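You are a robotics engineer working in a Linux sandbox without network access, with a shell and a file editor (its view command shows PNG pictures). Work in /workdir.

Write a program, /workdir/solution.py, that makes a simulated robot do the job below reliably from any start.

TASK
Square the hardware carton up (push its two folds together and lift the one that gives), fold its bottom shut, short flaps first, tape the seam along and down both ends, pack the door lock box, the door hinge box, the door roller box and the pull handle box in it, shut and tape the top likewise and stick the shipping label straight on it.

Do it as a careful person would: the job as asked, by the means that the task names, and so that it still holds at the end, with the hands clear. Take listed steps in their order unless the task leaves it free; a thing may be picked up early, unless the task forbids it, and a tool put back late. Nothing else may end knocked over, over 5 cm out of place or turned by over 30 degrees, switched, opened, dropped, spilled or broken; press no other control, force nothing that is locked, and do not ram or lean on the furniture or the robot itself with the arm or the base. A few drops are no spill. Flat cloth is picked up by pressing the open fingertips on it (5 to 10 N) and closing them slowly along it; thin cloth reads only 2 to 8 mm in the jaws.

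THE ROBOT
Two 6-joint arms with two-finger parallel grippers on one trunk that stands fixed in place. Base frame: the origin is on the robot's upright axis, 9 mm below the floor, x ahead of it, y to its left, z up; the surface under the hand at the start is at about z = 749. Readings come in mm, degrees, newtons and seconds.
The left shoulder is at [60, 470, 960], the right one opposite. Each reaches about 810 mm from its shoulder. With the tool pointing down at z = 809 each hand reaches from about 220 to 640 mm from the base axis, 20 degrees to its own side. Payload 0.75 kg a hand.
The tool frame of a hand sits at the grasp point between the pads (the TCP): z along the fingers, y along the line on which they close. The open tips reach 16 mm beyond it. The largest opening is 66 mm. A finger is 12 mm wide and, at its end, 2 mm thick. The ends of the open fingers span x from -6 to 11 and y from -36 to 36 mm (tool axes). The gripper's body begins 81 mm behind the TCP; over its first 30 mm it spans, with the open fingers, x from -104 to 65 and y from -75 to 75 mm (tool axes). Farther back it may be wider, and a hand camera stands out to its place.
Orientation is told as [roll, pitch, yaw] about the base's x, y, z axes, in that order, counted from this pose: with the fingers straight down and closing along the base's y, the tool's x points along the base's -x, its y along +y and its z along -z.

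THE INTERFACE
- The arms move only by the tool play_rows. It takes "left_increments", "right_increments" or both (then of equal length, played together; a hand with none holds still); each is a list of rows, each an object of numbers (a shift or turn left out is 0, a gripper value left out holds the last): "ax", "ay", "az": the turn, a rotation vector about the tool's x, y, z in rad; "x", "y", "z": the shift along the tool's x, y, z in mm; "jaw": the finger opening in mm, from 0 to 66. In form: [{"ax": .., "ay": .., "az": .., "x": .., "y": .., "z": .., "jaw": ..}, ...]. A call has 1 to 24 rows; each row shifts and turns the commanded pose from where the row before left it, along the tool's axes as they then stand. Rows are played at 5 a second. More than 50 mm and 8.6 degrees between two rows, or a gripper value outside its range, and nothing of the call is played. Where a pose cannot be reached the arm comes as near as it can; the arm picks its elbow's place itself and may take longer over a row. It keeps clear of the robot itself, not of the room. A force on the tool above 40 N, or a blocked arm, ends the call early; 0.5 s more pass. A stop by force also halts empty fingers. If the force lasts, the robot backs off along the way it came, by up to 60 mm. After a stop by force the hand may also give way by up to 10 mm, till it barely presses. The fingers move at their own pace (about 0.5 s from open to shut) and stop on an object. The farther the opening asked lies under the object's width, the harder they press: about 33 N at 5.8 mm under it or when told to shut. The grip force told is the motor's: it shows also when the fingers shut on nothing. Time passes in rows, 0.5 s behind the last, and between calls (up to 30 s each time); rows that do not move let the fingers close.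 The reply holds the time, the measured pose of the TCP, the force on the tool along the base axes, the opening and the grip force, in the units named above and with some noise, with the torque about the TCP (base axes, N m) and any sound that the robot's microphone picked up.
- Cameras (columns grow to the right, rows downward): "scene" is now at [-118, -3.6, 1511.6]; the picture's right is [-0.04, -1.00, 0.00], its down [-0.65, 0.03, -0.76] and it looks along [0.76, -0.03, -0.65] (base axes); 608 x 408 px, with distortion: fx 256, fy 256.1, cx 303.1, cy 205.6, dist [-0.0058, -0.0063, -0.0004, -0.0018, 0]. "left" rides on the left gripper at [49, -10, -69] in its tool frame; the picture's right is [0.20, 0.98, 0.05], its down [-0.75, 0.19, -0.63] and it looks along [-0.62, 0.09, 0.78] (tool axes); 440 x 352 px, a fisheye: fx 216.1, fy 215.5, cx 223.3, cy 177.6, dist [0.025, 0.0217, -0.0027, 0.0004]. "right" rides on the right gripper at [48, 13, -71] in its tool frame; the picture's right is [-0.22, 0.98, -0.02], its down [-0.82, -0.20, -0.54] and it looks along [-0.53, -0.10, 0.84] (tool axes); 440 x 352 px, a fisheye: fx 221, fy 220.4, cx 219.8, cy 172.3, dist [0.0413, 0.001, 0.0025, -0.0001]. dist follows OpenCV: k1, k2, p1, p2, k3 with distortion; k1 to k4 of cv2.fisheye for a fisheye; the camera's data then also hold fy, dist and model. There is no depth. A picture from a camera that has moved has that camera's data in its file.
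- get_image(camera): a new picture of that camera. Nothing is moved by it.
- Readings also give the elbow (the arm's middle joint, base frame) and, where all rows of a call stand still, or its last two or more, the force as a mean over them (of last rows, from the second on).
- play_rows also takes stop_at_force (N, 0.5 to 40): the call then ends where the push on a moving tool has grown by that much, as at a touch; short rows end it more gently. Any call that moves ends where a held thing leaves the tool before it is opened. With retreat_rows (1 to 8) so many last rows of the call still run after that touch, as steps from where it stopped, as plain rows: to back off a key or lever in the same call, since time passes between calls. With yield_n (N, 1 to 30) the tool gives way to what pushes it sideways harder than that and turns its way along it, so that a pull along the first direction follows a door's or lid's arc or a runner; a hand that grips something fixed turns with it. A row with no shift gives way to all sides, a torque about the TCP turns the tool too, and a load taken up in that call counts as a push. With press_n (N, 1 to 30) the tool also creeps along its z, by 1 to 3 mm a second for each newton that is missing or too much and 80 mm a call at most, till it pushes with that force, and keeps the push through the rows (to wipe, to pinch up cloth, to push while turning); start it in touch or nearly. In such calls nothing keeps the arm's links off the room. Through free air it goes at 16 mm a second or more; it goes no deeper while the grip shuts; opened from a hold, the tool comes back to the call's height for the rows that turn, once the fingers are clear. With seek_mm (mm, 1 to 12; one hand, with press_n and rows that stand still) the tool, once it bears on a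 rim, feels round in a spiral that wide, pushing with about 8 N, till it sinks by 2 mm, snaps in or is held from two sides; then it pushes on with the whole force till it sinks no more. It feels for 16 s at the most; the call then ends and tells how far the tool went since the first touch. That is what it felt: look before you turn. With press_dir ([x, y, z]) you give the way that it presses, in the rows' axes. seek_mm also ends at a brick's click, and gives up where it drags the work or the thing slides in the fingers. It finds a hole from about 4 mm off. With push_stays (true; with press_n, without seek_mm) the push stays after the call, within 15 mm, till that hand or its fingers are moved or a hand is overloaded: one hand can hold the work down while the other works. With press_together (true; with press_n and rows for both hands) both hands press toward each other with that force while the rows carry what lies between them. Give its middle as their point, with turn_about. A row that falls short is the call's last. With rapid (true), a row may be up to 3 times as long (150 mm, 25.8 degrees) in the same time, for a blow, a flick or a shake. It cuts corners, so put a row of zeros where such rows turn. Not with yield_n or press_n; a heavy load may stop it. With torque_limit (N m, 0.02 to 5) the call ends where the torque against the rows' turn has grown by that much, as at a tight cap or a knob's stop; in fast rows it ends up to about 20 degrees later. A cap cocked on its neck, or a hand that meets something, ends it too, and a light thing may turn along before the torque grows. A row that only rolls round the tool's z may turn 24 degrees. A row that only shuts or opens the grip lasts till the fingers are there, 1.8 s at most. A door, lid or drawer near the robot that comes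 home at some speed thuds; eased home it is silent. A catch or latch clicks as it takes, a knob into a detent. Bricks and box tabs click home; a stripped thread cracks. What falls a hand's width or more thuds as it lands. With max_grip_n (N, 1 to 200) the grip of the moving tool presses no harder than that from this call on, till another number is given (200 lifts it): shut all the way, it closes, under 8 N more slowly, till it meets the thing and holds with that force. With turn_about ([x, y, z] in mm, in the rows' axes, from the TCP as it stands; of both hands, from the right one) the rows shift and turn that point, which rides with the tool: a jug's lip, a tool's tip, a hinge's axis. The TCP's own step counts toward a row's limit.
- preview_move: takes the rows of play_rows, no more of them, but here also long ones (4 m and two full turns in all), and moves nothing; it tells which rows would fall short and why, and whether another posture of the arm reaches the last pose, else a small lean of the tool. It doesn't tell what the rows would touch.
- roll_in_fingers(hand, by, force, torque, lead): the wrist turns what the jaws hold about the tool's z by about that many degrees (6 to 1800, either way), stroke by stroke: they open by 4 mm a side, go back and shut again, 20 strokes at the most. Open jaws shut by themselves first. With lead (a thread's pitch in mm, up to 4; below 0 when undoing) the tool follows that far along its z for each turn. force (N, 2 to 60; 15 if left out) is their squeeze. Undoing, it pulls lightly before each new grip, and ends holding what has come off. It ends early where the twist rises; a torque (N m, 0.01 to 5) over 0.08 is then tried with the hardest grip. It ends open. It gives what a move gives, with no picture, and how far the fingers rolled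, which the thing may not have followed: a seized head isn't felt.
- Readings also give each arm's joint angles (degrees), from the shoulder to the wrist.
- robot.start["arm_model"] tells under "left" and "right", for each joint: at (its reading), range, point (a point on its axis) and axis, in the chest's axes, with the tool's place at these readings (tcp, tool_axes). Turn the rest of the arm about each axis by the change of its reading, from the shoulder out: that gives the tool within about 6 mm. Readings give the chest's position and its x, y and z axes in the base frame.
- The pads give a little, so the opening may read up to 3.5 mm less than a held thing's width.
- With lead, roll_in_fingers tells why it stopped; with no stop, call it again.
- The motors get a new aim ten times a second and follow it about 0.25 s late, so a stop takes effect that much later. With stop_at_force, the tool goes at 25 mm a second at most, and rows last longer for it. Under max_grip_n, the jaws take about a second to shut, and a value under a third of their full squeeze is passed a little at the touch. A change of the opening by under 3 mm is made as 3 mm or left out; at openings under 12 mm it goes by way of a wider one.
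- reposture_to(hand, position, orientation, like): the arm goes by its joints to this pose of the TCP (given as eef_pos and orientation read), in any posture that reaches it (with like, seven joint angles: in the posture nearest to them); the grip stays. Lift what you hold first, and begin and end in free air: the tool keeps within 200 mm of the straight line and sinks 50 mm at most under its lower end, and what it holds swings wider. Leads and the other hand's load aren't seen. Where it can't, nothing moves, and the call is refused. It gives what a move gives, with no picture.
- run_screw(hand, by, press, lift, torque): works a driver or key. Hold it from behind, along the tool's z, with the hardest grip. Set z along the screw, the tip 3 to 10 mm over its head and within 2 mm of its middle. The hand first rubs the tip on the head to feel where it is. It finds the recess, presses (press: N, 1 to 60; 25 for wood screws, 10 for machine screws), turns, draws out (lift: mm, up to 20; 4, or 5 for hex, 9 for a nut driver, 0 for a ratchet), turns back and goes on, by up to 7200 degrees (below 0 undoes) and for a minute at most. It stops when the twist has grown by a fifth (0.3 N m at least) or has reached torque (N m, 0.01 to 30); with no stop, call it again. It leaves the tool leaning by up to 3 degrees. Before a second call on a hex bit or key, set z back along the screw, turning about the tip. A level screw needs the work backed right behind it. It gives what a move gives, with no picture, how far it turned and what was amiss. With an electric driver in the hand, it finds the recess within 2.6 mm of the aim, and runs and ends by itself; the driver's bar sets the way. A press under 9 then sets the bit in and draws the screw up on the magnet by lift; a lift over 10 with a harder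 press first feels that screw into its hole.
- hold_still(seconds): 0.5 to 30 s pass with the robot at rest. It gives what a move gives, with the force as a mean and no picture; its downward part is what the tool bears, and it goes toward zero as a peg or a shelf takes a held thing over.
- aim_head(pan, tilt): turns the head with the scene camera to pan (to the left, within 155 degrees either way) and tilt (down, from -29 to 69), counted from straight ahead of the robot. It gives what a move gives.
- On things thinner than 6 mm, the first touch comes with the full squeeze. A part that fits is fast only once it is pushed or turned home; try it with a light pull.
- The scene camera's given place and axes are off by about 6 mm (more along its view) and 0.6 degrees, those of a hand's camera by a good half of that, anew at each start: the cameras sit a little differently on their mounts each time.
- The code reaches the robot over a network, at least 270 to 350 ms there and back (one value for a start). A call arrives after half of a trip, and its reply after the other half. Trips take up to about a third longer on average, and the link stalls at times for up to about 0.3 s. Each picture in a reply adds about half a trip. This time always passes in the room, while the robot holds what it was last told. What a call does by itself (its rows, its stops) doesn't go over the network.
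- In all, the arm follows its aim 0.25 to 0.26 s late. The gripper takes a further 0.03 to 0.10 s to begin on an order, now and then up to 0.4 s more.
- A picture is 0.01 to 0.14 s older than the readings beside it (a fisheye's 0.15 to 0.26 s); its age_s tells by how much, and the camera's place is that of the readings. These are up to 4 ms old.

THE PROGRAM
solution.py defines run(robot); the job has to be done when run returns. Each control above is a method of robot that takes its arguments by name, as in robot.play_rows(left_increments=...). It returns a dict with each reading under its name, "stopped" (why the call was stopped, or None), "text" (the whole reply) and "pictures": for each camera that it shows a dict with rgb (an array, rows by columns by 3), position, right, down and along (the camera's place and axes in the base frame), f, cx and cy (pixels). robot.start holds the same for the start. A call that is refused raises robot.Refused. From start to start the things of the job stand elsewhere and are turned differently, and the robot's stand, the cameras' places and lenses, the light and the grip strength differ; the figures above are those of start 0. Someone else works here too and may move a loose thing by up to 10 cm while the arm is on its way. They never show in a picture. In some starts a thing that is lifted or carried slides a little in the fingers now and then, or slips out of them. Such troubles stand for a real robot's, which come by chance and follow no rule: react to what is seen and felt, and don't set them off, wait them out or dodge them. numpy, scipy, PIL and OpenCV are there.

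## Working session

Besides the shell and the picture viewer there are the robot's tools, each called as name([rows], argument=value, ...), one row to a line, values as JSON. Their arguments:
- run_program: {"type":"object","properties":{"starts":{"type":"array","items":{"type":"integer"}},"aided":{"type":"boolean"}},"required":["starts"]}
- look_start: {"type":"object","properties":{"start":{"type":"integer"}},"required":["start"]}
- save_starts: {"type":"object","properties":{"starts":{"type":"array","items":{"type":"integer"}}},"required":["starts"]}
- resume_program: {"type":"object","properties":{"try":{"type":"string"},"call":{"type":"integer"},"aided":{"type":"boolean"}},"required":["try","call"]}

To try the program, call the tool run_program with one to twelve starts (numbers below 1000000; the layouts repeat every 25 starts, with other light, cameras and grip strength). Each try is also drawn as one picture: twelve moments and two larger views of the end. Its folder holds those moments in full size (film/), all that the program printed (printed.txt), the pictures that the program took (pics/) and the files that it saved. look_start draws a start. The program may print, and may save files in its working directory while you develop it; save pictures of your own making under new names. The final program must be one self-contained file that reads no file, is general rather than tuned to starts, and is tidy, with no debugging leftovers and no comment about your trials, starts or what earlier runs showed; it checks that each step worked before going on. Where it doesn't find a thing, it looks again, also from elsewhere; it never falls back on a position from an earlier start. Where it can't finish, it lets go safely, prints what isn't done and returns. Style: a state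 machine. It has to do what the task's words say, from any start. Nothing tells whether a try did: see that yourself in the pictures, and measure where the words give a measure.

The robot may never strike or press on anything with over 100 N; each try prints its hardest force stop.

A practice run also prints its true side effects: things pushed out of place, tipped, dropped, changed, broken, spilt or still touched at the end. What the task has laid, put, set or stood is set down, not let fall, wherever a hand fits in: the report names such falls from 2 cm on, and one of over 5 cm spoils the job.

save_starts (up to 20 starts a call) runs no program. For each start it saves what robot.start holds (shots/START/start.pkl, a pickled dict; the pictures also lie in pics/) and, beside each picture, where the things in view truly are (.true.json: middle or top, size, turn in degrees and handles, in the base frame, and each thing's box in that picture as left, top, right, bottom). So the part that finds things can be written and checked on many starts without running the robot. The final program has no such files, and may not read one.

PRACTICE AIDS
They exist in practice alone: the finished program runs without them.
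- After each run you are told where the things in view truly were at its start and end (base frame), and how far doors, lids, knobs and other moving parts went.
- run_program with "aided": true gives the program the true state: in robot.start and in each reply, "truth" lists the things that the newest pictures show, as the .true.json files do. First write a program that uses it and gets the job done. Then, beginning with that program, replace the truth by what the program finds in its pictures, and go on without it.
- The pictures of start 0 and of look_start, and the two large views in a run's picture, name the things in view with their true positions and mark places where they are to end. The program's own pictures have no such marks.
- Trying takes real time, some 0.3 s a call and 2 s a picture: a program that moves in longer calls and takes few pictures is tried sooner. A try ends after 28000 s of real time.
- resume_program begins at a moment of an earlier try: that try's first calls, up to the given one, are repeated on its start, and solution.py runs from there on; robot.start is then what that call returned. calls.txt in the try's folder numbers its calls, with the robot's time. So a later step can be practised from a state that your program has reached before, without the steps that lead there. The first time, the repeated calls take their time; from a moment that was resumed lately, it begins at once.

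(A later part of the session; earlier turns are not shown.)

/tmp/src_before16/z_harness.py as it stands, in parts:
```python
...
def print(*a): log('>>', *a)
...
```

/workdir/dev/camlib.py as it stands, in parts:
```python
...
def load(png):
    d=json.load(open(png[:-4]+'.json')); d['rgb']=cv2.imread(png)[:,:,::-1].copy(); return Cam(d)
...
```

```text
truly, at the end (base frame, mm): hardware carton middle [361.0, -84.0, 797.0], turned 150.0 degrees; hardware carton inside top [399.0, -18.0, 752.0], turned 150.0 degrees; shipping label middle [385.0, -44.0, 849.0], turned -120.0 degrees; red tape gun middle [469.0, -499.0, 773.0], turned -52.0 degrees; label feeder middle [587.0, -307.0, 782.0], turned -124.0 degrees; hardware carton front top flap middle [380.0, -51.0, 847.0], turned to 90.3 degrees (shut 90.0, open 0.0); hardware carton left top flap middle [457.0, -52.0, 843.0], turned to 90.0 degrees (shut 90.0, open 0.0); hardware carton left wall middle [490.0, -70.0, 797.0], turned to 88.4 degrees (shut 90.0, open 0.0); hardware carton back wall middle [434.0, 51.0, 797.0], turned to 91.6 degrees (shut 90.0, open 0.0); hardware carton right top flap middle [339.0, 19.0, 843.0], turned to 89.9 degrees (shut 90.0, open 0.0)
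truly, parts that move: hardware carton back bottom flap turns from 90 (shut) to 0 (open) degrees: 0 at the start, 0 to 90.3 on the way, 90 at the end; hardware carton back wall turns from 90 (shut) to 0 (open) degrees: 178 at the start, 45 to 178 on the way, 91.6 at the end; hardware carton front bottom flap turns from 90 (shut) to 0 (open) degrees: 0 at the start, -0.2 to 90.3 on the way, 90.2 at the end; hardware carton left bottom flap turns from 90 (shut) to 0 (open) degrees: 0 at the start, 0 to 108.6 on the way, 89.7 at the end; hardware carton left wall turns from 90 (shut) to 0 (open) degrees: 2 at the start, 2 to 135 on the way, 88.4 at the end; hardware carton back top flap turns from 90 (shut) to 0 (open) degrees: 0 at the start, -49.2 to 90.3 on the way, 90.2 at the end; hardware carton right bottom flap turns from 90 (shut) to 0 (open) degrees: -0 at the start, -0 to 135.2 on the way, 89.9 at the end; hardware carton right wall turns from 90 (shut) to 0 (open) degrees: 2 at the start, 2 to 135 on the way, 88.4 at the end
Setback in make_room: the door lock box is not between the fingers
The label is 0.6 degrees off the seam's line.
The job is done.

start 420: the program ran to its end; ended at 1145 s after 459 calls; force stops 0; side effects: none; picture: runs/140_start420/film.png
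truly, at the start (base frame, mm): hardware carton middle [392.0, 156.0, 745.0], turned -100.0 degrees; door lock box middle [602.0, 462.0, 762.0], turned -69.0 degrees; hardware carton inside top [348.0, 164.0, 822.0], turned -100.0 degrees; door hinge box middle [407.0, 326.0, 759.0], turned 4.0 degrees; door roller box middle [572.0, 109.0, 763.0], turned 106.0 degrees; pull handle box middle [494.0, 431.0, 758.0], turned -106.0 degrees; shipping label middle [479.0, -174.0, 818.0], turned -79.0 degrees; hardware carton back bottom flap middle [278.0, 24.0, 754.0], turned to 0.0 degrees (shut 90.0, open 0.0); hardware carton back wall middle [366.0, 9.0, 754.0], turned to 178.0 degrees (shut 90.0, open 0.0); hardware carton back top flap middle [454.0, -6.0, 754.0], turned to 0.0 degrees (shut 90.0, open 0.0); hardware carton front bottom flap middle [304.0, 172.0, 745.0], turned to 0.0 degrees (shut 90.0, open 0.0); hardware carton left bottom flap middle [313.0, 201.0, 751.0], turned to 0.0 degrees (shut 90.0, open 0.0); hardware carton left wall middle [397.0, 186.0, 751.0], turned to 2.0 degrees (shut 90.0, open 0.0); label feeder middle [504.0, -169.0, 781.0], turned -79.0 degrees; hardware carton front top flap middle [479.0, 141.0, 745.0], turned to 0.0 degrees (shut 90.0, open 0.0); hardware carton left top flap middle [480.0, 172.0, 751.0], turned to 0.0 degrees (shut 90.0, open 0.0)
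truly, at the end (base frame, mm): hardware carton middle [340.0, -71.0, 795.0], turned 152.0 degrees; hardware carton inside top [376.0, -3.0, 751.0], turned 152.0 degrees; shipping label middle [360.0, -33.0, 848.0], turned -117.0 degrees; red tape gun middle [427.0, -362.0, 772.0], turned 49.0 degrees; label feeder middle [504.0, -169.0, 781.0], turned -79.0 degrees; hardware carton back wall middle [407.0, 67.0, 795.0], turned to 92.4 degrees (shut 90.0, open 0.0); hardware carton front top flap middle [358.0, -37.0, 846.0], turned to 90.3 degrees (shut 90.0, open 0.0); hardware carton back top flap middle [389.0, 34.0, 846.0], turned to 90.2 degrees (shut 90.0, open 0.0); hardware carton right top flap middle [314.0, 32.0, 842.0], turned to 90.0 degrees (shut 90.0, open 0.0); hardware carton left top flap middle [434.0, -36.0, 842.0], turned to 90.0 degrees (shut 90.0, open 0.0); hardware carton right wall middle [280.0, 49.0, 795.0], turned to 87.6 degrees (shut 90.0, open 0.0)
truly, parts that move: hardware carton back bottom flap turns from 90 (shut) to 0 (open) degrees: 0 at the start, -0.4 to 90.3 on the way, 90.2 at the end; hardware carton back wall turns from 90 (shut) to 0 (open) degrees: 178 at the start, 45 to 178 on the way, 92.4 at the end; hardware carton back top flap turns from 90 (shut) to 0 (open) degrees: 0 at the start, -51.1 to 90.3 on the way, 90.2 at the end; hardware carton front bottom flap turns from 90 (shut) to 0 (open) degrees: 0 at the start, -0.1 to 90.3 on the way, 90 at the end; hardware carton left bottom flap turns from 90 (shut) to 0 (open) degrees: 0 at the start, 0 to 105.1 on the way, 89.7 at the end; hardware carton left wall turns from 90 (shut) to 0 (open) degrees: 2 at the start, 2 to 135 on the way, 87.6 at the end; hardware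 carton front top flap turns from 90 (shut) to 0 (open) degrees: 0 at the start, -52.3 to 90.3 on the way, 90.3 at the end; hardware carton left top flap turns from 90 (shut) to 0 (open) degrees: 0 at the start, 0 to 144.7 on the way, 90 at the end
The label is 0.3 degrees off the seam's line.
The job is done.

start 421: the program ran to its end; ended at 1220 s after 511 calls; force stops 0; side effects: none; picture: runs/140_start421/film.png
truly, at the start (base frame, mm): hardware carton middle [322.0, 56.0, 737.0], turned -93.0 degrees; door lock box middle [631.0, 263.0, 754.0], turned 12.0 degrees; hardware carton inside top [277.0, 58.0, 814.0], turned -93.0 degrees; door hinge box middle [413.0, 372.0, 751.0], turned 152.0 degrees; door roller box middle [596.0, 14.0, 755.0], turned 44.0 degrees; pull handle box middle [278.0, 240.0, 750.0], turned -94.0 degrees; shipping label middle [525.0, -313.0, 810.0], turned -106.0 degrees; hardware carton back wall middle [314.0, -94.0, 746.0], turned to 178.0 degrees (shut 90.0, open 0.0); hardware carton back top flap middle [403.0, -98.0, 746.0], turned to 0.0 degrees (shut 90.0, open 0.0); hardware carton back bottom flap middle [225.0, -89.0, 746.0], turned to 0.0 degrees (shut 90.0, open 0.0); hardware carton front top flap middle [410.0, 52.0, 737.0], turned to 0.0 degrees (shut 90.0, open 0.0); hardware carton left wall middle [323.0, 86.0, 743.0], turned to 2.0 degrees (shut 90.0, open 0.0); hardware carton left top flap middle [408.0, 82.0, 743.0], turned to 0.0 degrees (shut 90.0, open 0.0); hardware carton front bottom flap middle [233.0, 60.0, 737.0], turned to 0.0 degrees (shut 90.0, open 0.0); hardware carton left bottom flap middle [238.0, 90.0, 743.0], turned to 0.0 degrees (shut 90.0, open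 0.0); label feeder middle [550.0, -320.0, 773.0], turned -106.0 degrees
truly, at the end (base frame, mm): hardware carton middle [334.0, -40.0, 788.0], turned 149.0 degrees; hardware carton inside top [374.0, 26.0, 743.0], turned 149.0 degrees; shipping label middle [358.0, -2.0, 840.0], turned -121.0 degrees; red tape gun middle [376.0, -509.0, 764.0], turned -3.0 degrees; label feeder middle [551.0, -320.0, 773.0], turned -106.0 degrees; hardware carton back wall middle [408.0, 95.0, 788.0], turned to 92.4 degrees (shut 90.0, open 0.0); hardware carton right top flap middle [313.0, 64.0, 834.0], turned to 89.9 degrees (shut 90.0, open 0.0); hardware carton back top flap middle [388.0, 62.0, 838.0], turned to 90.2 degrees (shut 90.0, open 0.0); hardware carton right wall middle [280.0, 83.0, 788.0], turned to 87.6 degrees (shut 90.0, open 0.0)
truly, parts that move: hardware carton back wall turns from 90 (shut) to 0 (open) degrees: 178 at the start, 45 to 178 on the way, 92.4 at the end; hardware carton back top flap turns from 90 (shut) to 0 (open) degrees: 0 at the start, -49.7 to 90.3 on the way, 90.2 at the end; hardware carton back bottom flap turns from 90 (shut) to 0 (open) degrees: 0 at the start, -1.4 to 90.3 on the way, 90 at the end; hardware carton front top flap turns from 90 (shut) to 0 (open) degrees: 0 at the start, -52.7 to 90.3 on the way, 90.3 at the end; hardware carton left wall turns from 90 (shut) to 0 (open) degrees: 2 at the start, 2 to 135 on the way, 87.6 at the end; hardware carton left top flap turns from 90 (shut) to 0 (open) degrees: 0 at the start, 0 to 146.4 on the way, 90 at the end; hardware carton front bottom flap turns from 90 (shut) to 0 (open) degrees: 0 at the start, 0 to 90.3 on the way, 90 at the end; hardware carton left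 bottom flap turns from 90 (shut) to 0 (open) degrees: 0 at the start, 0 to 106 on the way, 89.7 at the end
Setback in take_gun: stopped in row 12 (right hand): the held thing left the tool; the commanded pose is now the measured one
Setback in pack: stopped in row 6 (left hand): the held thing left the tool; the commanded pose is now the measured one
Setback in pack: stopped in row 5 (left hand): the held thing left the tool; the commanded pose is now the measured one
The label is 0.2 degrees off the seam's line.
The job is done.

start 423: the program ran to its end; ended at 1079 s after 459 calls; force stops 0; side effects: none; picture: runs/140_start423/film.png
truly, at the start (base frame, mm): door lock box middle [645.0, 142.0, 767.0], turned 82.0 degrees; hardware carton inside top [424.0, 121.0, 826.0], turned -88.0 degrees; door hinge box middle [391.0, 340.0, 763.0], turned -171.0 degrees; door roller box middle [577.0, 394.0, 768.0], turned 109.0 degrees; pull handle box middle [298.0, 399.0, 762.0], turned -84.0 degrees; shipping label middle [629.0, -136.0, 822.0], turned -94.0 degrees; hardware carton back bottom flap middle [386.0, -31.0, 758.0], turned to 0.0 degrees (shut 90.0, open 0.0); hardware carton back wall middle [474.0, -27.0, 758.0], turned to 178.0 degrees (shut 90.0, open 0.0); hardware carton front bottom flap middle [380.0, 119.0, 749.0], turned to 0.0 degrees (shut 90.0, open 0.0); hardware carton left bottom flap middle [383.0, 149.0, 755.0], turned to 0.0 degrees (shut 90.0, open 0.0); hardware carton left wall middle [468.0, 153.0, 755.0], turned to 2.0 degrees (shut 90.0, open 0.0); hardware carton back top flap middle [563.0, -24.0, 758.0], turned to 0.0 degrees (shut 90.0, open 0.0); hardware carton front top flap middle [558.0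, 126.0, 749.0], turned to 0.0 degrees (shut 90.0, open 0.0); hardware carton left top flap middle [553.0, 156.0, 755.0], turned to 0.0 degrees (shut 90.0, open 0.0); label feeder middle [655.0, -138.0, 785.0], turned -94.0 degrees
truly, at the end (base frame, mm): hardware carton middle [332.0, -51.0, 800.0], turned 145.0 degrees; shipping label middle [351.0, -13.0, 852.0], turned -124.0 degrees; red tape gun middle [626.0, -313.0, 776.0], turned -43.0 degrees; hardware carton right top flap middle [318.0, 54.0, 846.0], turned to 89.9 degrees (shut 90.0, open 0.0); hardware carton back wall middle [415.0, 78.0, 800.0], turned to 92.5 degrees (shut 90.0, open 0.0); hardware carton right wall middle [286.0, 75.0, 800.0], turned to 87.5 degrees (shut 90.0, open 0.0); hardware carton back top flap middle [393.0, 47.0, 850.0], turned to 90.2 degrees (shut 90.0, open 0.0); hardware carton front top flap middle [354.0, -20.0, 850.0], turned to 90.3 degrees (shut 90.0, open 0.0); hardware carton left top flap middle [429.0, -27.0, 846.0], turned to 89.9 degrees (shut 90.0, open 0.0)
truly, parts that move: hardware carton back bottom flap turns from 90 (shut) to 0 (open) degrees: 0 at the start, -1.8 to 90.1 on the way, 90 at the end; hardware carton back wall turns from 90 (shut) to 0 (open) degrees: 178 at the start, 45 to 178 on the way, 92.5 at the end; hardware carton front bottom flap turns from 90 (shut) to 0 (open) degrees: 0 at the start, -1.3 to 90.3 on the way, 90 at the end; hardware carton left bottom flap turns from 90 (shut) to 0 (open) degrees: 0 at the start, 0 to 103.5 on the way, 89.7 at the end; hardware carton left wall turns from 90 (shut) to 0 (open) degrees: 2 at the start, 2 to 135 on the way, 87.5 at the end; hardware carton back top flap turns from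 90 (shut) to 0 (open) degrees: 0 at the start, -48.1 to 90.3 on the way, 90.2 at the end; hardware carton front top flap turns from 90 (shut) to 0 (open) degrees: 0 at the start, -53.9 to 90.3 on the way, 90.3 at the end; hardware carton left top flap turns from 90 (shut) to 0 (open) degrees: 0 at the start, 0 to 146.7 on the way, 89.9 at the end
The label is 0.9 degrees off the seam's line.
The job is done.

start 424: the program ran to its end; ended at 1132 s after 496 calls; force stops 0; side effects: none; picture: runs/140_start424/film.png
truly, at the start (base frame, mm): hardware carton middle [425.0, 74.0, 738.0], turned -78.0 degrees; door lock box middle [358.0, 249.0, 754.0], turned 57.0 degrees; hardware carton inside top [381.0, 64.0, 815.0], turned -78.0 degrees; door hinge box middle [482.0, 248.0, 751.0], turned -85.0 degrees; door roller box middle [610.0, 207.0, 755.0], turned -74.0 degrees; pull handle box middle [356.0, 412.0, 750.0], turned 2.0 degrees; shipping label middle [607.0, -246.0, 811.0], turned -56.0 degrees; hardware carton back bottom flap middle [370.0, -92.0, 747.0], turned to 0.0 degrees (shut 90.0, open 0.0); hardware carton front bottom flap middle [338.0, 55.0, 738.0], turned to 0.0 degrees (shut 90.0, open 0.0); hardware carton left bottom flap middle [335.0, 85.0, 744.0], turned to 0.0 degrees (shut 90.0, open 0.0); hardware carton back wall middle [456.0, -73.0, 747.0], turned to 178.0 degrees (shut 90.0, open 0.0); hardware carton left wall middle [418.0, 103.0, 744.0], turned to 2.0 degrees (shut 90.0, open 0.0); hardware carton left top flap middle [501.0, 121.0, 744.0], turned to 0.0 degrees (shut 90.0, open 0.0); hardware carton back top flap middle [543.0, -54.0, 747.0], turned to 0.0 degrees (shut 90.0, open 0.0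); hardware carton front top flap middle [511.0, 93.0, 738.0], turned to 0.0 degrees (shut 90.0, open 0.0)
truly, at the end (base frame, mm): hardware carton middle [348.0, -47.0, 788.0], turned 142.0 degrees; hardware carton inside top [395.0, 13.0, 744.0], turned 142.0 degrees; shipping label middle [372.0, -11.0, 841.0], turned -129.0 degrees; red tape gun middle [455.0, -484.0, 765.0], turned 22.0 degrees; hardware carton right top flap middle [340.0, 59.0, 835.0], turned to 89.9 degrees (shut 90.0, open 0.0); hardware carton right wall middle [309.0, 81.0, 788.0], turned to 87.5 degrees (shut 90.0, open 0.0); label feeder middle [629.0, -231.0, 774.0], turned -56.0 degrees; hardware carton back top flap middle [414.0, 47.0, 839.0], turned to 90.2 degrees (shut 90.0, open 0.0); hardware carton back wall middle [438.0, 77.0, 788.0], turned to 92.5 degrees (shut 90.0, open 0.0)
truly, parts that move: hardware carton back bottom flap turns from 90 (shut) to 0 (open) degrees: 0 at the start, -0.6 to 90.3 on the way, 90 at the end; hardware carton front bottom flap turns from 90 (shut) to 0 (open) degrees: 0 at the start, 0 to 90.3 on the way, 90.2 at the end; hardware carton left bottom flap turns from 90 (shut) to 0 (open) degrees: 0 at the start, 0 to 105.3 on the way, 89.7 at the end; hardware carton back wall turns from 90 (shut) to 0 (open) degrees: 178 at the start, 45 to 178 on the way, 92.5 at the end; hardware carton left wall turns from 90 (shut) to 0 (open) degrees: 2 at the start, 2 to 135 on the way, 87.5 at the end; hardware carton left top flap turns from 90 (shut) to 0 (open) degrees: 0 at the start, 0 to 145.5 on the way, 90 at the end; hardware carton back top flap turns from 90 (shut) to 0 (open) degrees: 0 at the start, -50.1 to 90.3 on the way, 90.2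 at the end; hardware carton front top flap turns from 90 (shut) to 0 (open) degrees: 0 at the start, -53.4 to 90.3 on the way, 90.3 at the end
Setback in make_room: the door roller box is not between the fingers
The label is 1.1 degrees off the seam's line.
The job is done.

start 443: the program ran to its end; ended at 1131 s after 491 calls; force stops 0; side effects: none; picture: runs/140_start443/film.png
truly, at the start (base frame, mm): hardware carton middle [320.0, 0.0, 733.0], turned -92.0 degrees; door lock box middle [562.0, 281.0, 748.0], turned -80.0 degrees; hardware carton inside top [276.0, 2.0, 810.0], turned -92.0 degrees; door hinge box middle [438.0, 234.0, 745.0], turned 158.0 degrees; door roller box middle [588.0, 69.0, 749.0], turned -110.0 degrees; pull handle box middle [330.0, 262.0, 744.0], turned -49.0 degrees; shipping label middle [587.0, -270.0, 806.0], turned -83.0 degrees; hardware carton left wall middle [321.0, 30.0, 740.0], turned to 2.0 degrees (shut 90.0, open 0.0); hardware carton back wall middle [315.0, -150.0, 742.0], turned to 178.0 degrees (shut 90.0, open 0.0); hardware carton left bottom flap middle [237.0, 33.0, 740.0], turned to 0.0 degrees (shut 90.0, open 0.0); hardware carton front bottom flap middle [232.0, 3.0, 733.0], turned to 0.0 degrees (shut 90.0, open 0.0); hardware carton back bottom flap middle [226.0, -146.0, 742.0], turned to 0.0 degrees (shut 90.0, open 0.0); hardware carton left top flap middle [406.0, 27.0, 740.0], turned to 0.0 degrees (shut 90.0, open 0.0); hardware carton front top flap middle [409.0, -3.0, 733.0], turned to 0.0 degrees (shut 90.0, open 0.0); hardware carton back top flap middle [404.0, -153.0, 742.0], turned to 0.0 degrees (shut 90.0, open 0.0)
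truly, at the end (base frame, mm): hardware carton middle [336.0, -57.0, 784.0], turned 145.0 degrees; hardware carton inside top [380.0, 6.0, 739.0], turned 145.0 degrees; shipping label middle [362.0, -23.0, 837.0], turned -125.0 degrees; red tape gun middle [556.0, -490.0, 760.0], turned -73.0 degrees; label feeder middle [613.0, -267.0, 769.0], turned -83.0 degrees; hardware carton right top flap middle [325.0, 44.0, 830.0], turned to 89.9 degrees (shut 90.0, open 0.0); hardware carton right wall middle [294.0, 66.0, 784.0], turned to 91.0 degrees (shut 90.0, open 0.0); hardware carton back wall middle [427.0, 67.0, 784.0], turned to 89.0 degrees (shut 90.0, open 0.0); hardware carton back top flap middle [405.0, 36.0, 834.0], turned to 90.2 degrees (shut 90.0, open 0.0); hardware carton front top flap middle [358.0, -26.0, 834.0], turned to 90.2 degrees (shut 90.0, open 0.0)
truly, parts that move: hardware carton left wall turns from 90 (shut) to 0 (open) degrees: 2 at the start, 2 to 134.2 on the way, 91 at the end; hardware carton back wall turns from 90 (shut) to 0 (open) degrees: 178 at the start, 45.8 to 178 on the way, 89 at the end; hardware carton left bottom flap turns from 90 (shut) to 0 (open) degrees: 0 at the start, 0 to 104.3 on the way, 89.7 at the end; hardware carton front bottom flap turns from 90 (shut) to 0 (open) degrees: 0 at the start, 0 to 90.3 on the way, 90 at the end; hardware carton back bottom flap turns from 90 (shut) to 0 (open) degrees: 0 at the start, -1.4 to 90.3 on the way, 90.1 at the end; hardware carton left top flap turns from 90 (shut) to 0 (open) degrees: 0 at the start, 0 to 139.9 on the way, 89.9 at the end; hardware carton front top flap turns from 90 (shut) to 0 (open) degrees: 0 at the start, -51.8 to 90.3 on the way,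 90.2 at the end; hardware carton back top flap turns from 90 (shut) to 0 (open) degrees: 0 at the start, -48.6 to 90.3 on the way, 90.2 at the end
The label is 0.2 degrees off the seam's line.
The job is done.
```

```bash
cd /workdir && cp solution.py /workdir/dev/solution_140.py && ls runs/140_start421 runs/140_start421/film && ls runs/140_start421/pics | grep png | tail -14 && python3 -c "
from PIL import Image;import glob
for f in sorted(glob.glob('runs/140_start421/film/*'))[-3:]+['runs/140_start421/film.png']: print(f,Image.open(f).size)"; cat pv
```

```text
runs/140_start421:
calls.txt
film
film.png
pics
printed.txt
solution.py

runs/140_start421/film:
00_0s.png
01_115s.png
02_222s.png
03_459s.png
04_573s.png
05_697s.png
06_785s.png
07_837s.png
08_908s.png
09_1066s.png
10_1105s.png
11_1220s.png
494_scene.png
495_left.png
496_right.png
500_scene.png
501_right.png
508_scene.png
509_left.png
510_right.png
525_scene.png
526_left.png
527_right.png
536_scene.png
537_left.png
538_right.png
runs/140_start421/film/09_1066s.png (640, 400)
runs/140_start421/film/10_1105s.png (640, 400)
runs/140_start421/film/11_1220s.png (640, 400)
runs/140_start421/film.png (1280, 1000)
#!/usr/bin/env python3
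"""pv RUN n,n,.. [cols] [width]: montage of pics by number"""
import sys,glob,cv2,numpy as np
d=sys.argv[1]; cols=int(sys.argv[3]) if len(sys.argv)>3 else 3; W=int(sys.argv[4]) if len(sys.argv)>4 else 440
ims=[]
for n in sys.argv[2].split(','):
    r=d
    if ':' in n: r,n=n.split(':')
    f=glob.glob(f'runs/{r}/pics/{int(n):03d}_*.png')[0]; im=cv2.imread(f)
    if 'scene' in f: im=im[110:350,160:460]
    im=cv2.resize(im,(W,int(W*.8)),interpolation=cv2.INTER_CUBIC); cv2.putText(im,f.split('start')[1].replace('/pics/',' ')[:-4],(4,16),0,.5,(0,255,255),1); ims.append(im)
while len(ims)%cols: ims.append(0*ims[0])
cv2.imwrite('v/a.png',np.vstack([np.hstack(ims[i:i+cols]) for i in range(0,len(ims),cols)]))
```

View /workdir/runs/140_start421/film.png

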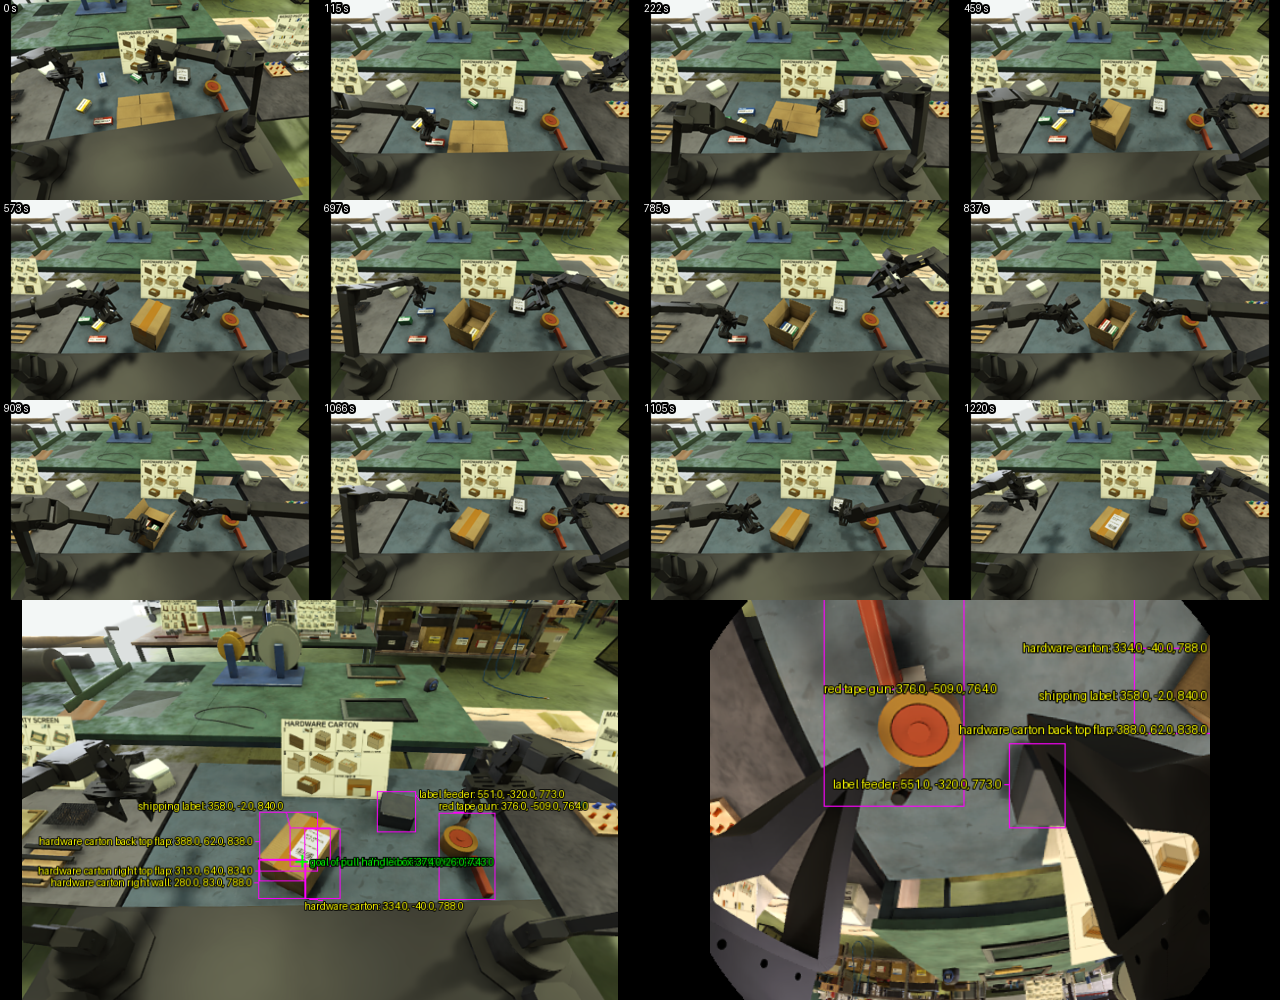

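```bash
cd /workdir && cat runs/140_start421/pics/538_right.json | head -c 700; echo; sed -n '200,215p' runs/140_start421/calls.txt | cut -c1-200; python3 - <<'E'
import json,glob,numpy as np
for f in sorted(glob.glob('/workdir/runs/140_start421/pics/*_right.json'))[13:]:
    d=json.load(open(f)); a=d.get('along') or d.get('camera',{}).get('along'); print(f[-14:-11],np.round(d['position']).astype(int),round(np.degrees(np.arctan2(a[1],a[0]))),end=' | ')
E
```

```text
{"position": [261.2, -136.4, 1067.4], "right": [-0.7544, 0.6521, 0.0739], "down": [0.3772, 0.3388, 0.8619], "along": [0.5371, 0.6782, -0.5016], "f": 213.7, "cx": 223.6, "cy": 177.2, "fy": 213.1, "dist": [0.0298, 0.0304, 0.0022, -0.0003], "model": "fisheye", "age_s": 0.234}
200 433.8 s play_rows
201 439.1 s play_rows
202 443.9 s play_rows
203 445.4 s play_rows
204 446.7 s play_rows
205 448.6 s play_rows
206 450.4 s play_rows
207 451.5 s reposture_to
208 452.6 s reposture_to
209 454.2 s play_rows
210 456.1 s play_rows
211 456.5 s get_image
212 457.0 s get_image
213 458.5 s play_rows
214 458.8 s get_image
215 459.4 s get_image
057 [ 264 -512 1171] -10 | 116 [ 216 -183 1016] 54 | 121 [ 288 -159  866] 48 | 129 [ 348 -142 1016] 42 | 137 [ 390 -185  892] 6 | 151 [ 331 -124 1031] 45 | 156 [ 295 -431 1071] -9 | 166 [ 221 -194 1086] 53 | 171 [ 222 -191 1082] 53 | 177 [ 494 -129  980] 88 | 189 [ 221 -192 1080] 53 | 195 [ 499 -137  981] 87 | 201 [ 226 -196 1081] 52 | 218 [ 222 -198 1083] 52 | 222 [ 369 -533  934] 168 | 236 [ 374 -538  936] 168 | 239 [ 370 -575  936] 165 | 249 [ 408 -101 1164] 58 | 269 [ 375 -537  939] 169 | 275 [ 220 -195 1084] 53 | 280 [ 489 -248 1032] 97 | 285 [ 221 -200 1082] 52 | 293 [ 310 -198  848] 103 | 306 [ 221 -191 1007] 53 | 311 [ 298  -48 1046] -4 | 319 [ 222 -195 1008] 53 | 328 [ 327 -333 1043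] 80 | 357 [ 275 -397 1176] 79 | 368 [ 275 -397 1176] 79 | 393 [ 275 -398 1175] 79 | 401 [ 221 -193 1006] 52 | 406 [ 502 -130  904] 89 | 417 [ 223 -194 1006] 52 | 422 [ 500 -129  902] 88 | 428 [ 223 -193 1006] 52 | 448 [ 225 -191 1006] 52 | 452 [ 381 -536  936] 168 | 461 [ 414  -97 1091] 56 | 480 [ 375 -536  938] 169 | 486 [ 225 -189 1009] 52 | 491 [ 490 -243  958] 96 | 496 [ 227 -193 1008] 52 | 501 [ 396 -236  922] -61 | 510 [ 321  -14 1066] 7 | 527 [ 260 -136 1068] 51 | 538 [ 261 -136 1067] 52 | 
```

```bash
cd /workdir && cat > dev/ends.py <<'E'
import json,glob,sys,cv2,numpy as np
rows=[]
for r in sys.argv[2:]:
    R=[]
    for f in sorted(glob.glob(f'/workdir/runs/{r}/pics/*_right.json'))[14:]:
        d=json.load(open(f)); a=d['along']; R.append((int(f[-14:-11]),d['position'],np.degrees(np.arctan2(a[1],a[0]))))
    has=lambda n,c:glob.glob(f'/workdir/runs/{r}/pics/{n:03d}_{c}.png')
    chk=[R[i][0] for i in range(2,len(R)) if 80<R[i][2]<115 and R[i][1][1]<-185 and R[i][1][0]>400 and has(R[i][0]-1,'left')]
    last=max(i for i in range(len(R)) if 70<R[i][2]<90 and R[i][1][1]<-300 and R[i][1][2]>1100 and R[i][1][0]<340)
    ims=[]
    for n,c in ((chk[0]-1,'left'),(chk[0],'right'),(R[last+1][0]-2,'scene'),(chk[-1]-1,'left'),(chk[-1],'right'),(R[-1][0],'right')):
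        im=cv2.imread(has(n,c)[0])
        im=im[205:301,245:365] if c=='scene' else im[60:284,80:360]
        ims.append(cv2.resize(im,(260,208),interpolation=cv2.INTER_CUBIC))
    cv2.putText(ims[0],r.split('start')[1],(4,16),0,.6,(0,255,255),2); rows.append(np.hstack(ims))
cv2.imwrite(f'/workdir/v/{sys.argv[1]}.png',np.vstack(rows))
E
python3 dev/ends.py a 140_start{318,400,403,408,409,417}; python3 dev/ends.py b 140_start{419,420,421,423,424,443}
```

```text
Traceback (most recent call last):
  File "/workdir/dev/ends.py", line 9, in <module>
    last=max(i for i in range(len(R)) if 70<R[i][2]<90 and R[i][1][1]<-300 and R[i][1][2]>1100 and R[i][1][0]<340)
ValueError: max() iterable argument is empty
Traceback (most recent call last):
  File "/workdir/dev/ends.py", line 9, in <module>
    last=max(i for i in range(len(R)) if 70<R[i][2]<90 and R[i][1][1]<-300 and R[i][1][2]>1100 and R[i][1][0]<340)
ValueError: max() iterable argument is empty
```

View /workdir/v/a.png

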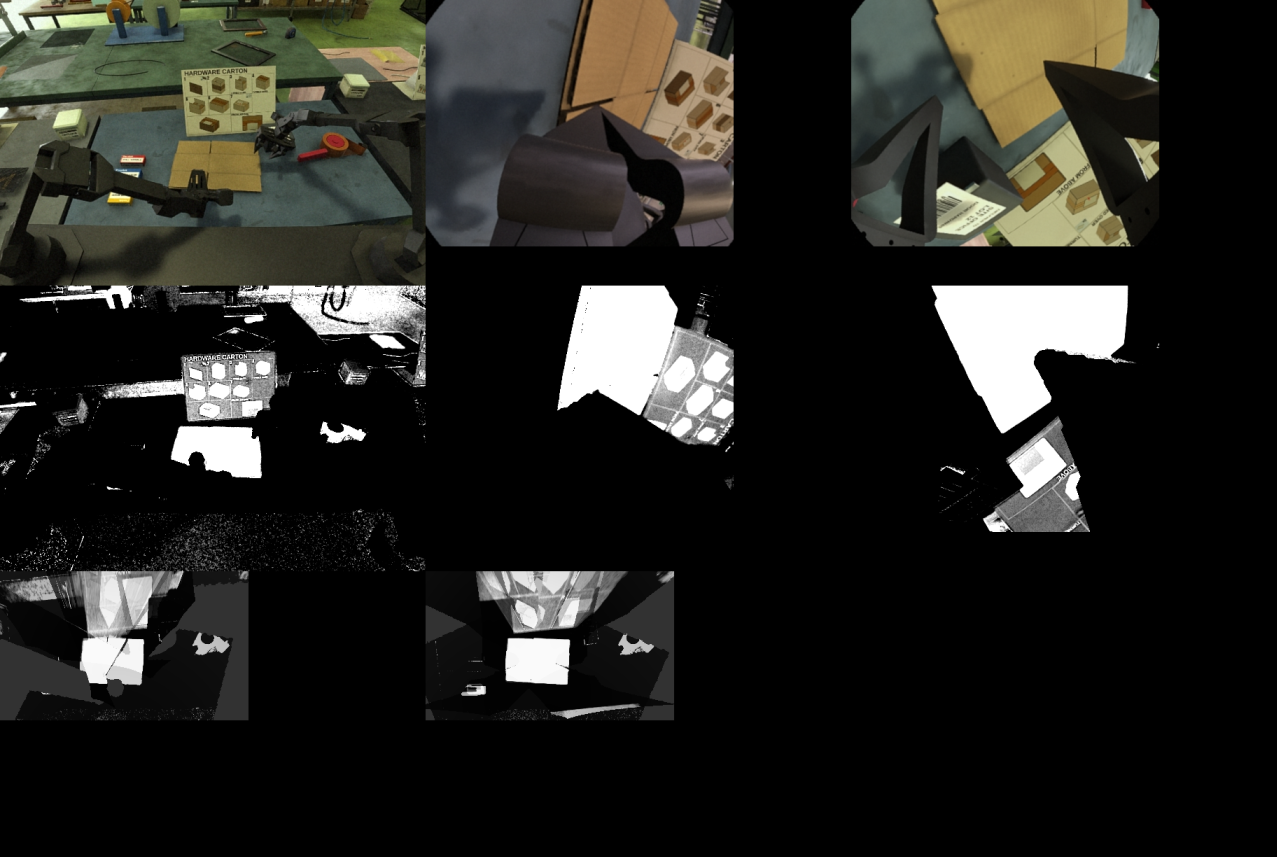

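View /workdir/v/b.png

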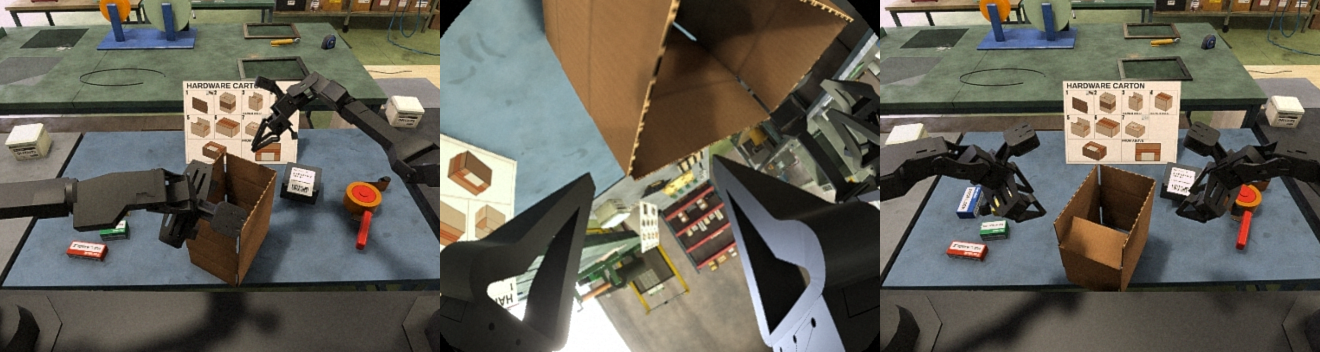

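```bash
cd /workdir && sed -i 's/^    last=max.*/    last=min(i for i in range(len(R)) if R[i][0]>chk[0] and 70<R[i][2]<110 and R[i][1][0]>440)-2/' dev/ends.py && rm v/a.png v/b.png && python3 dev/ends.py a 140_start{318,400,403,408,409,417} && python3 dev/ends.py b 140_start{419,420,421,423,424,443} && ls -la v/a.png v/b.png
```

```text
-rw-r--r-- 1 agent agent 3300234 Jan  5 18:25 v/a.png
-rw-r--r-- 1 agent agent 3344968 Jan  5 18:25 v/b.png
```

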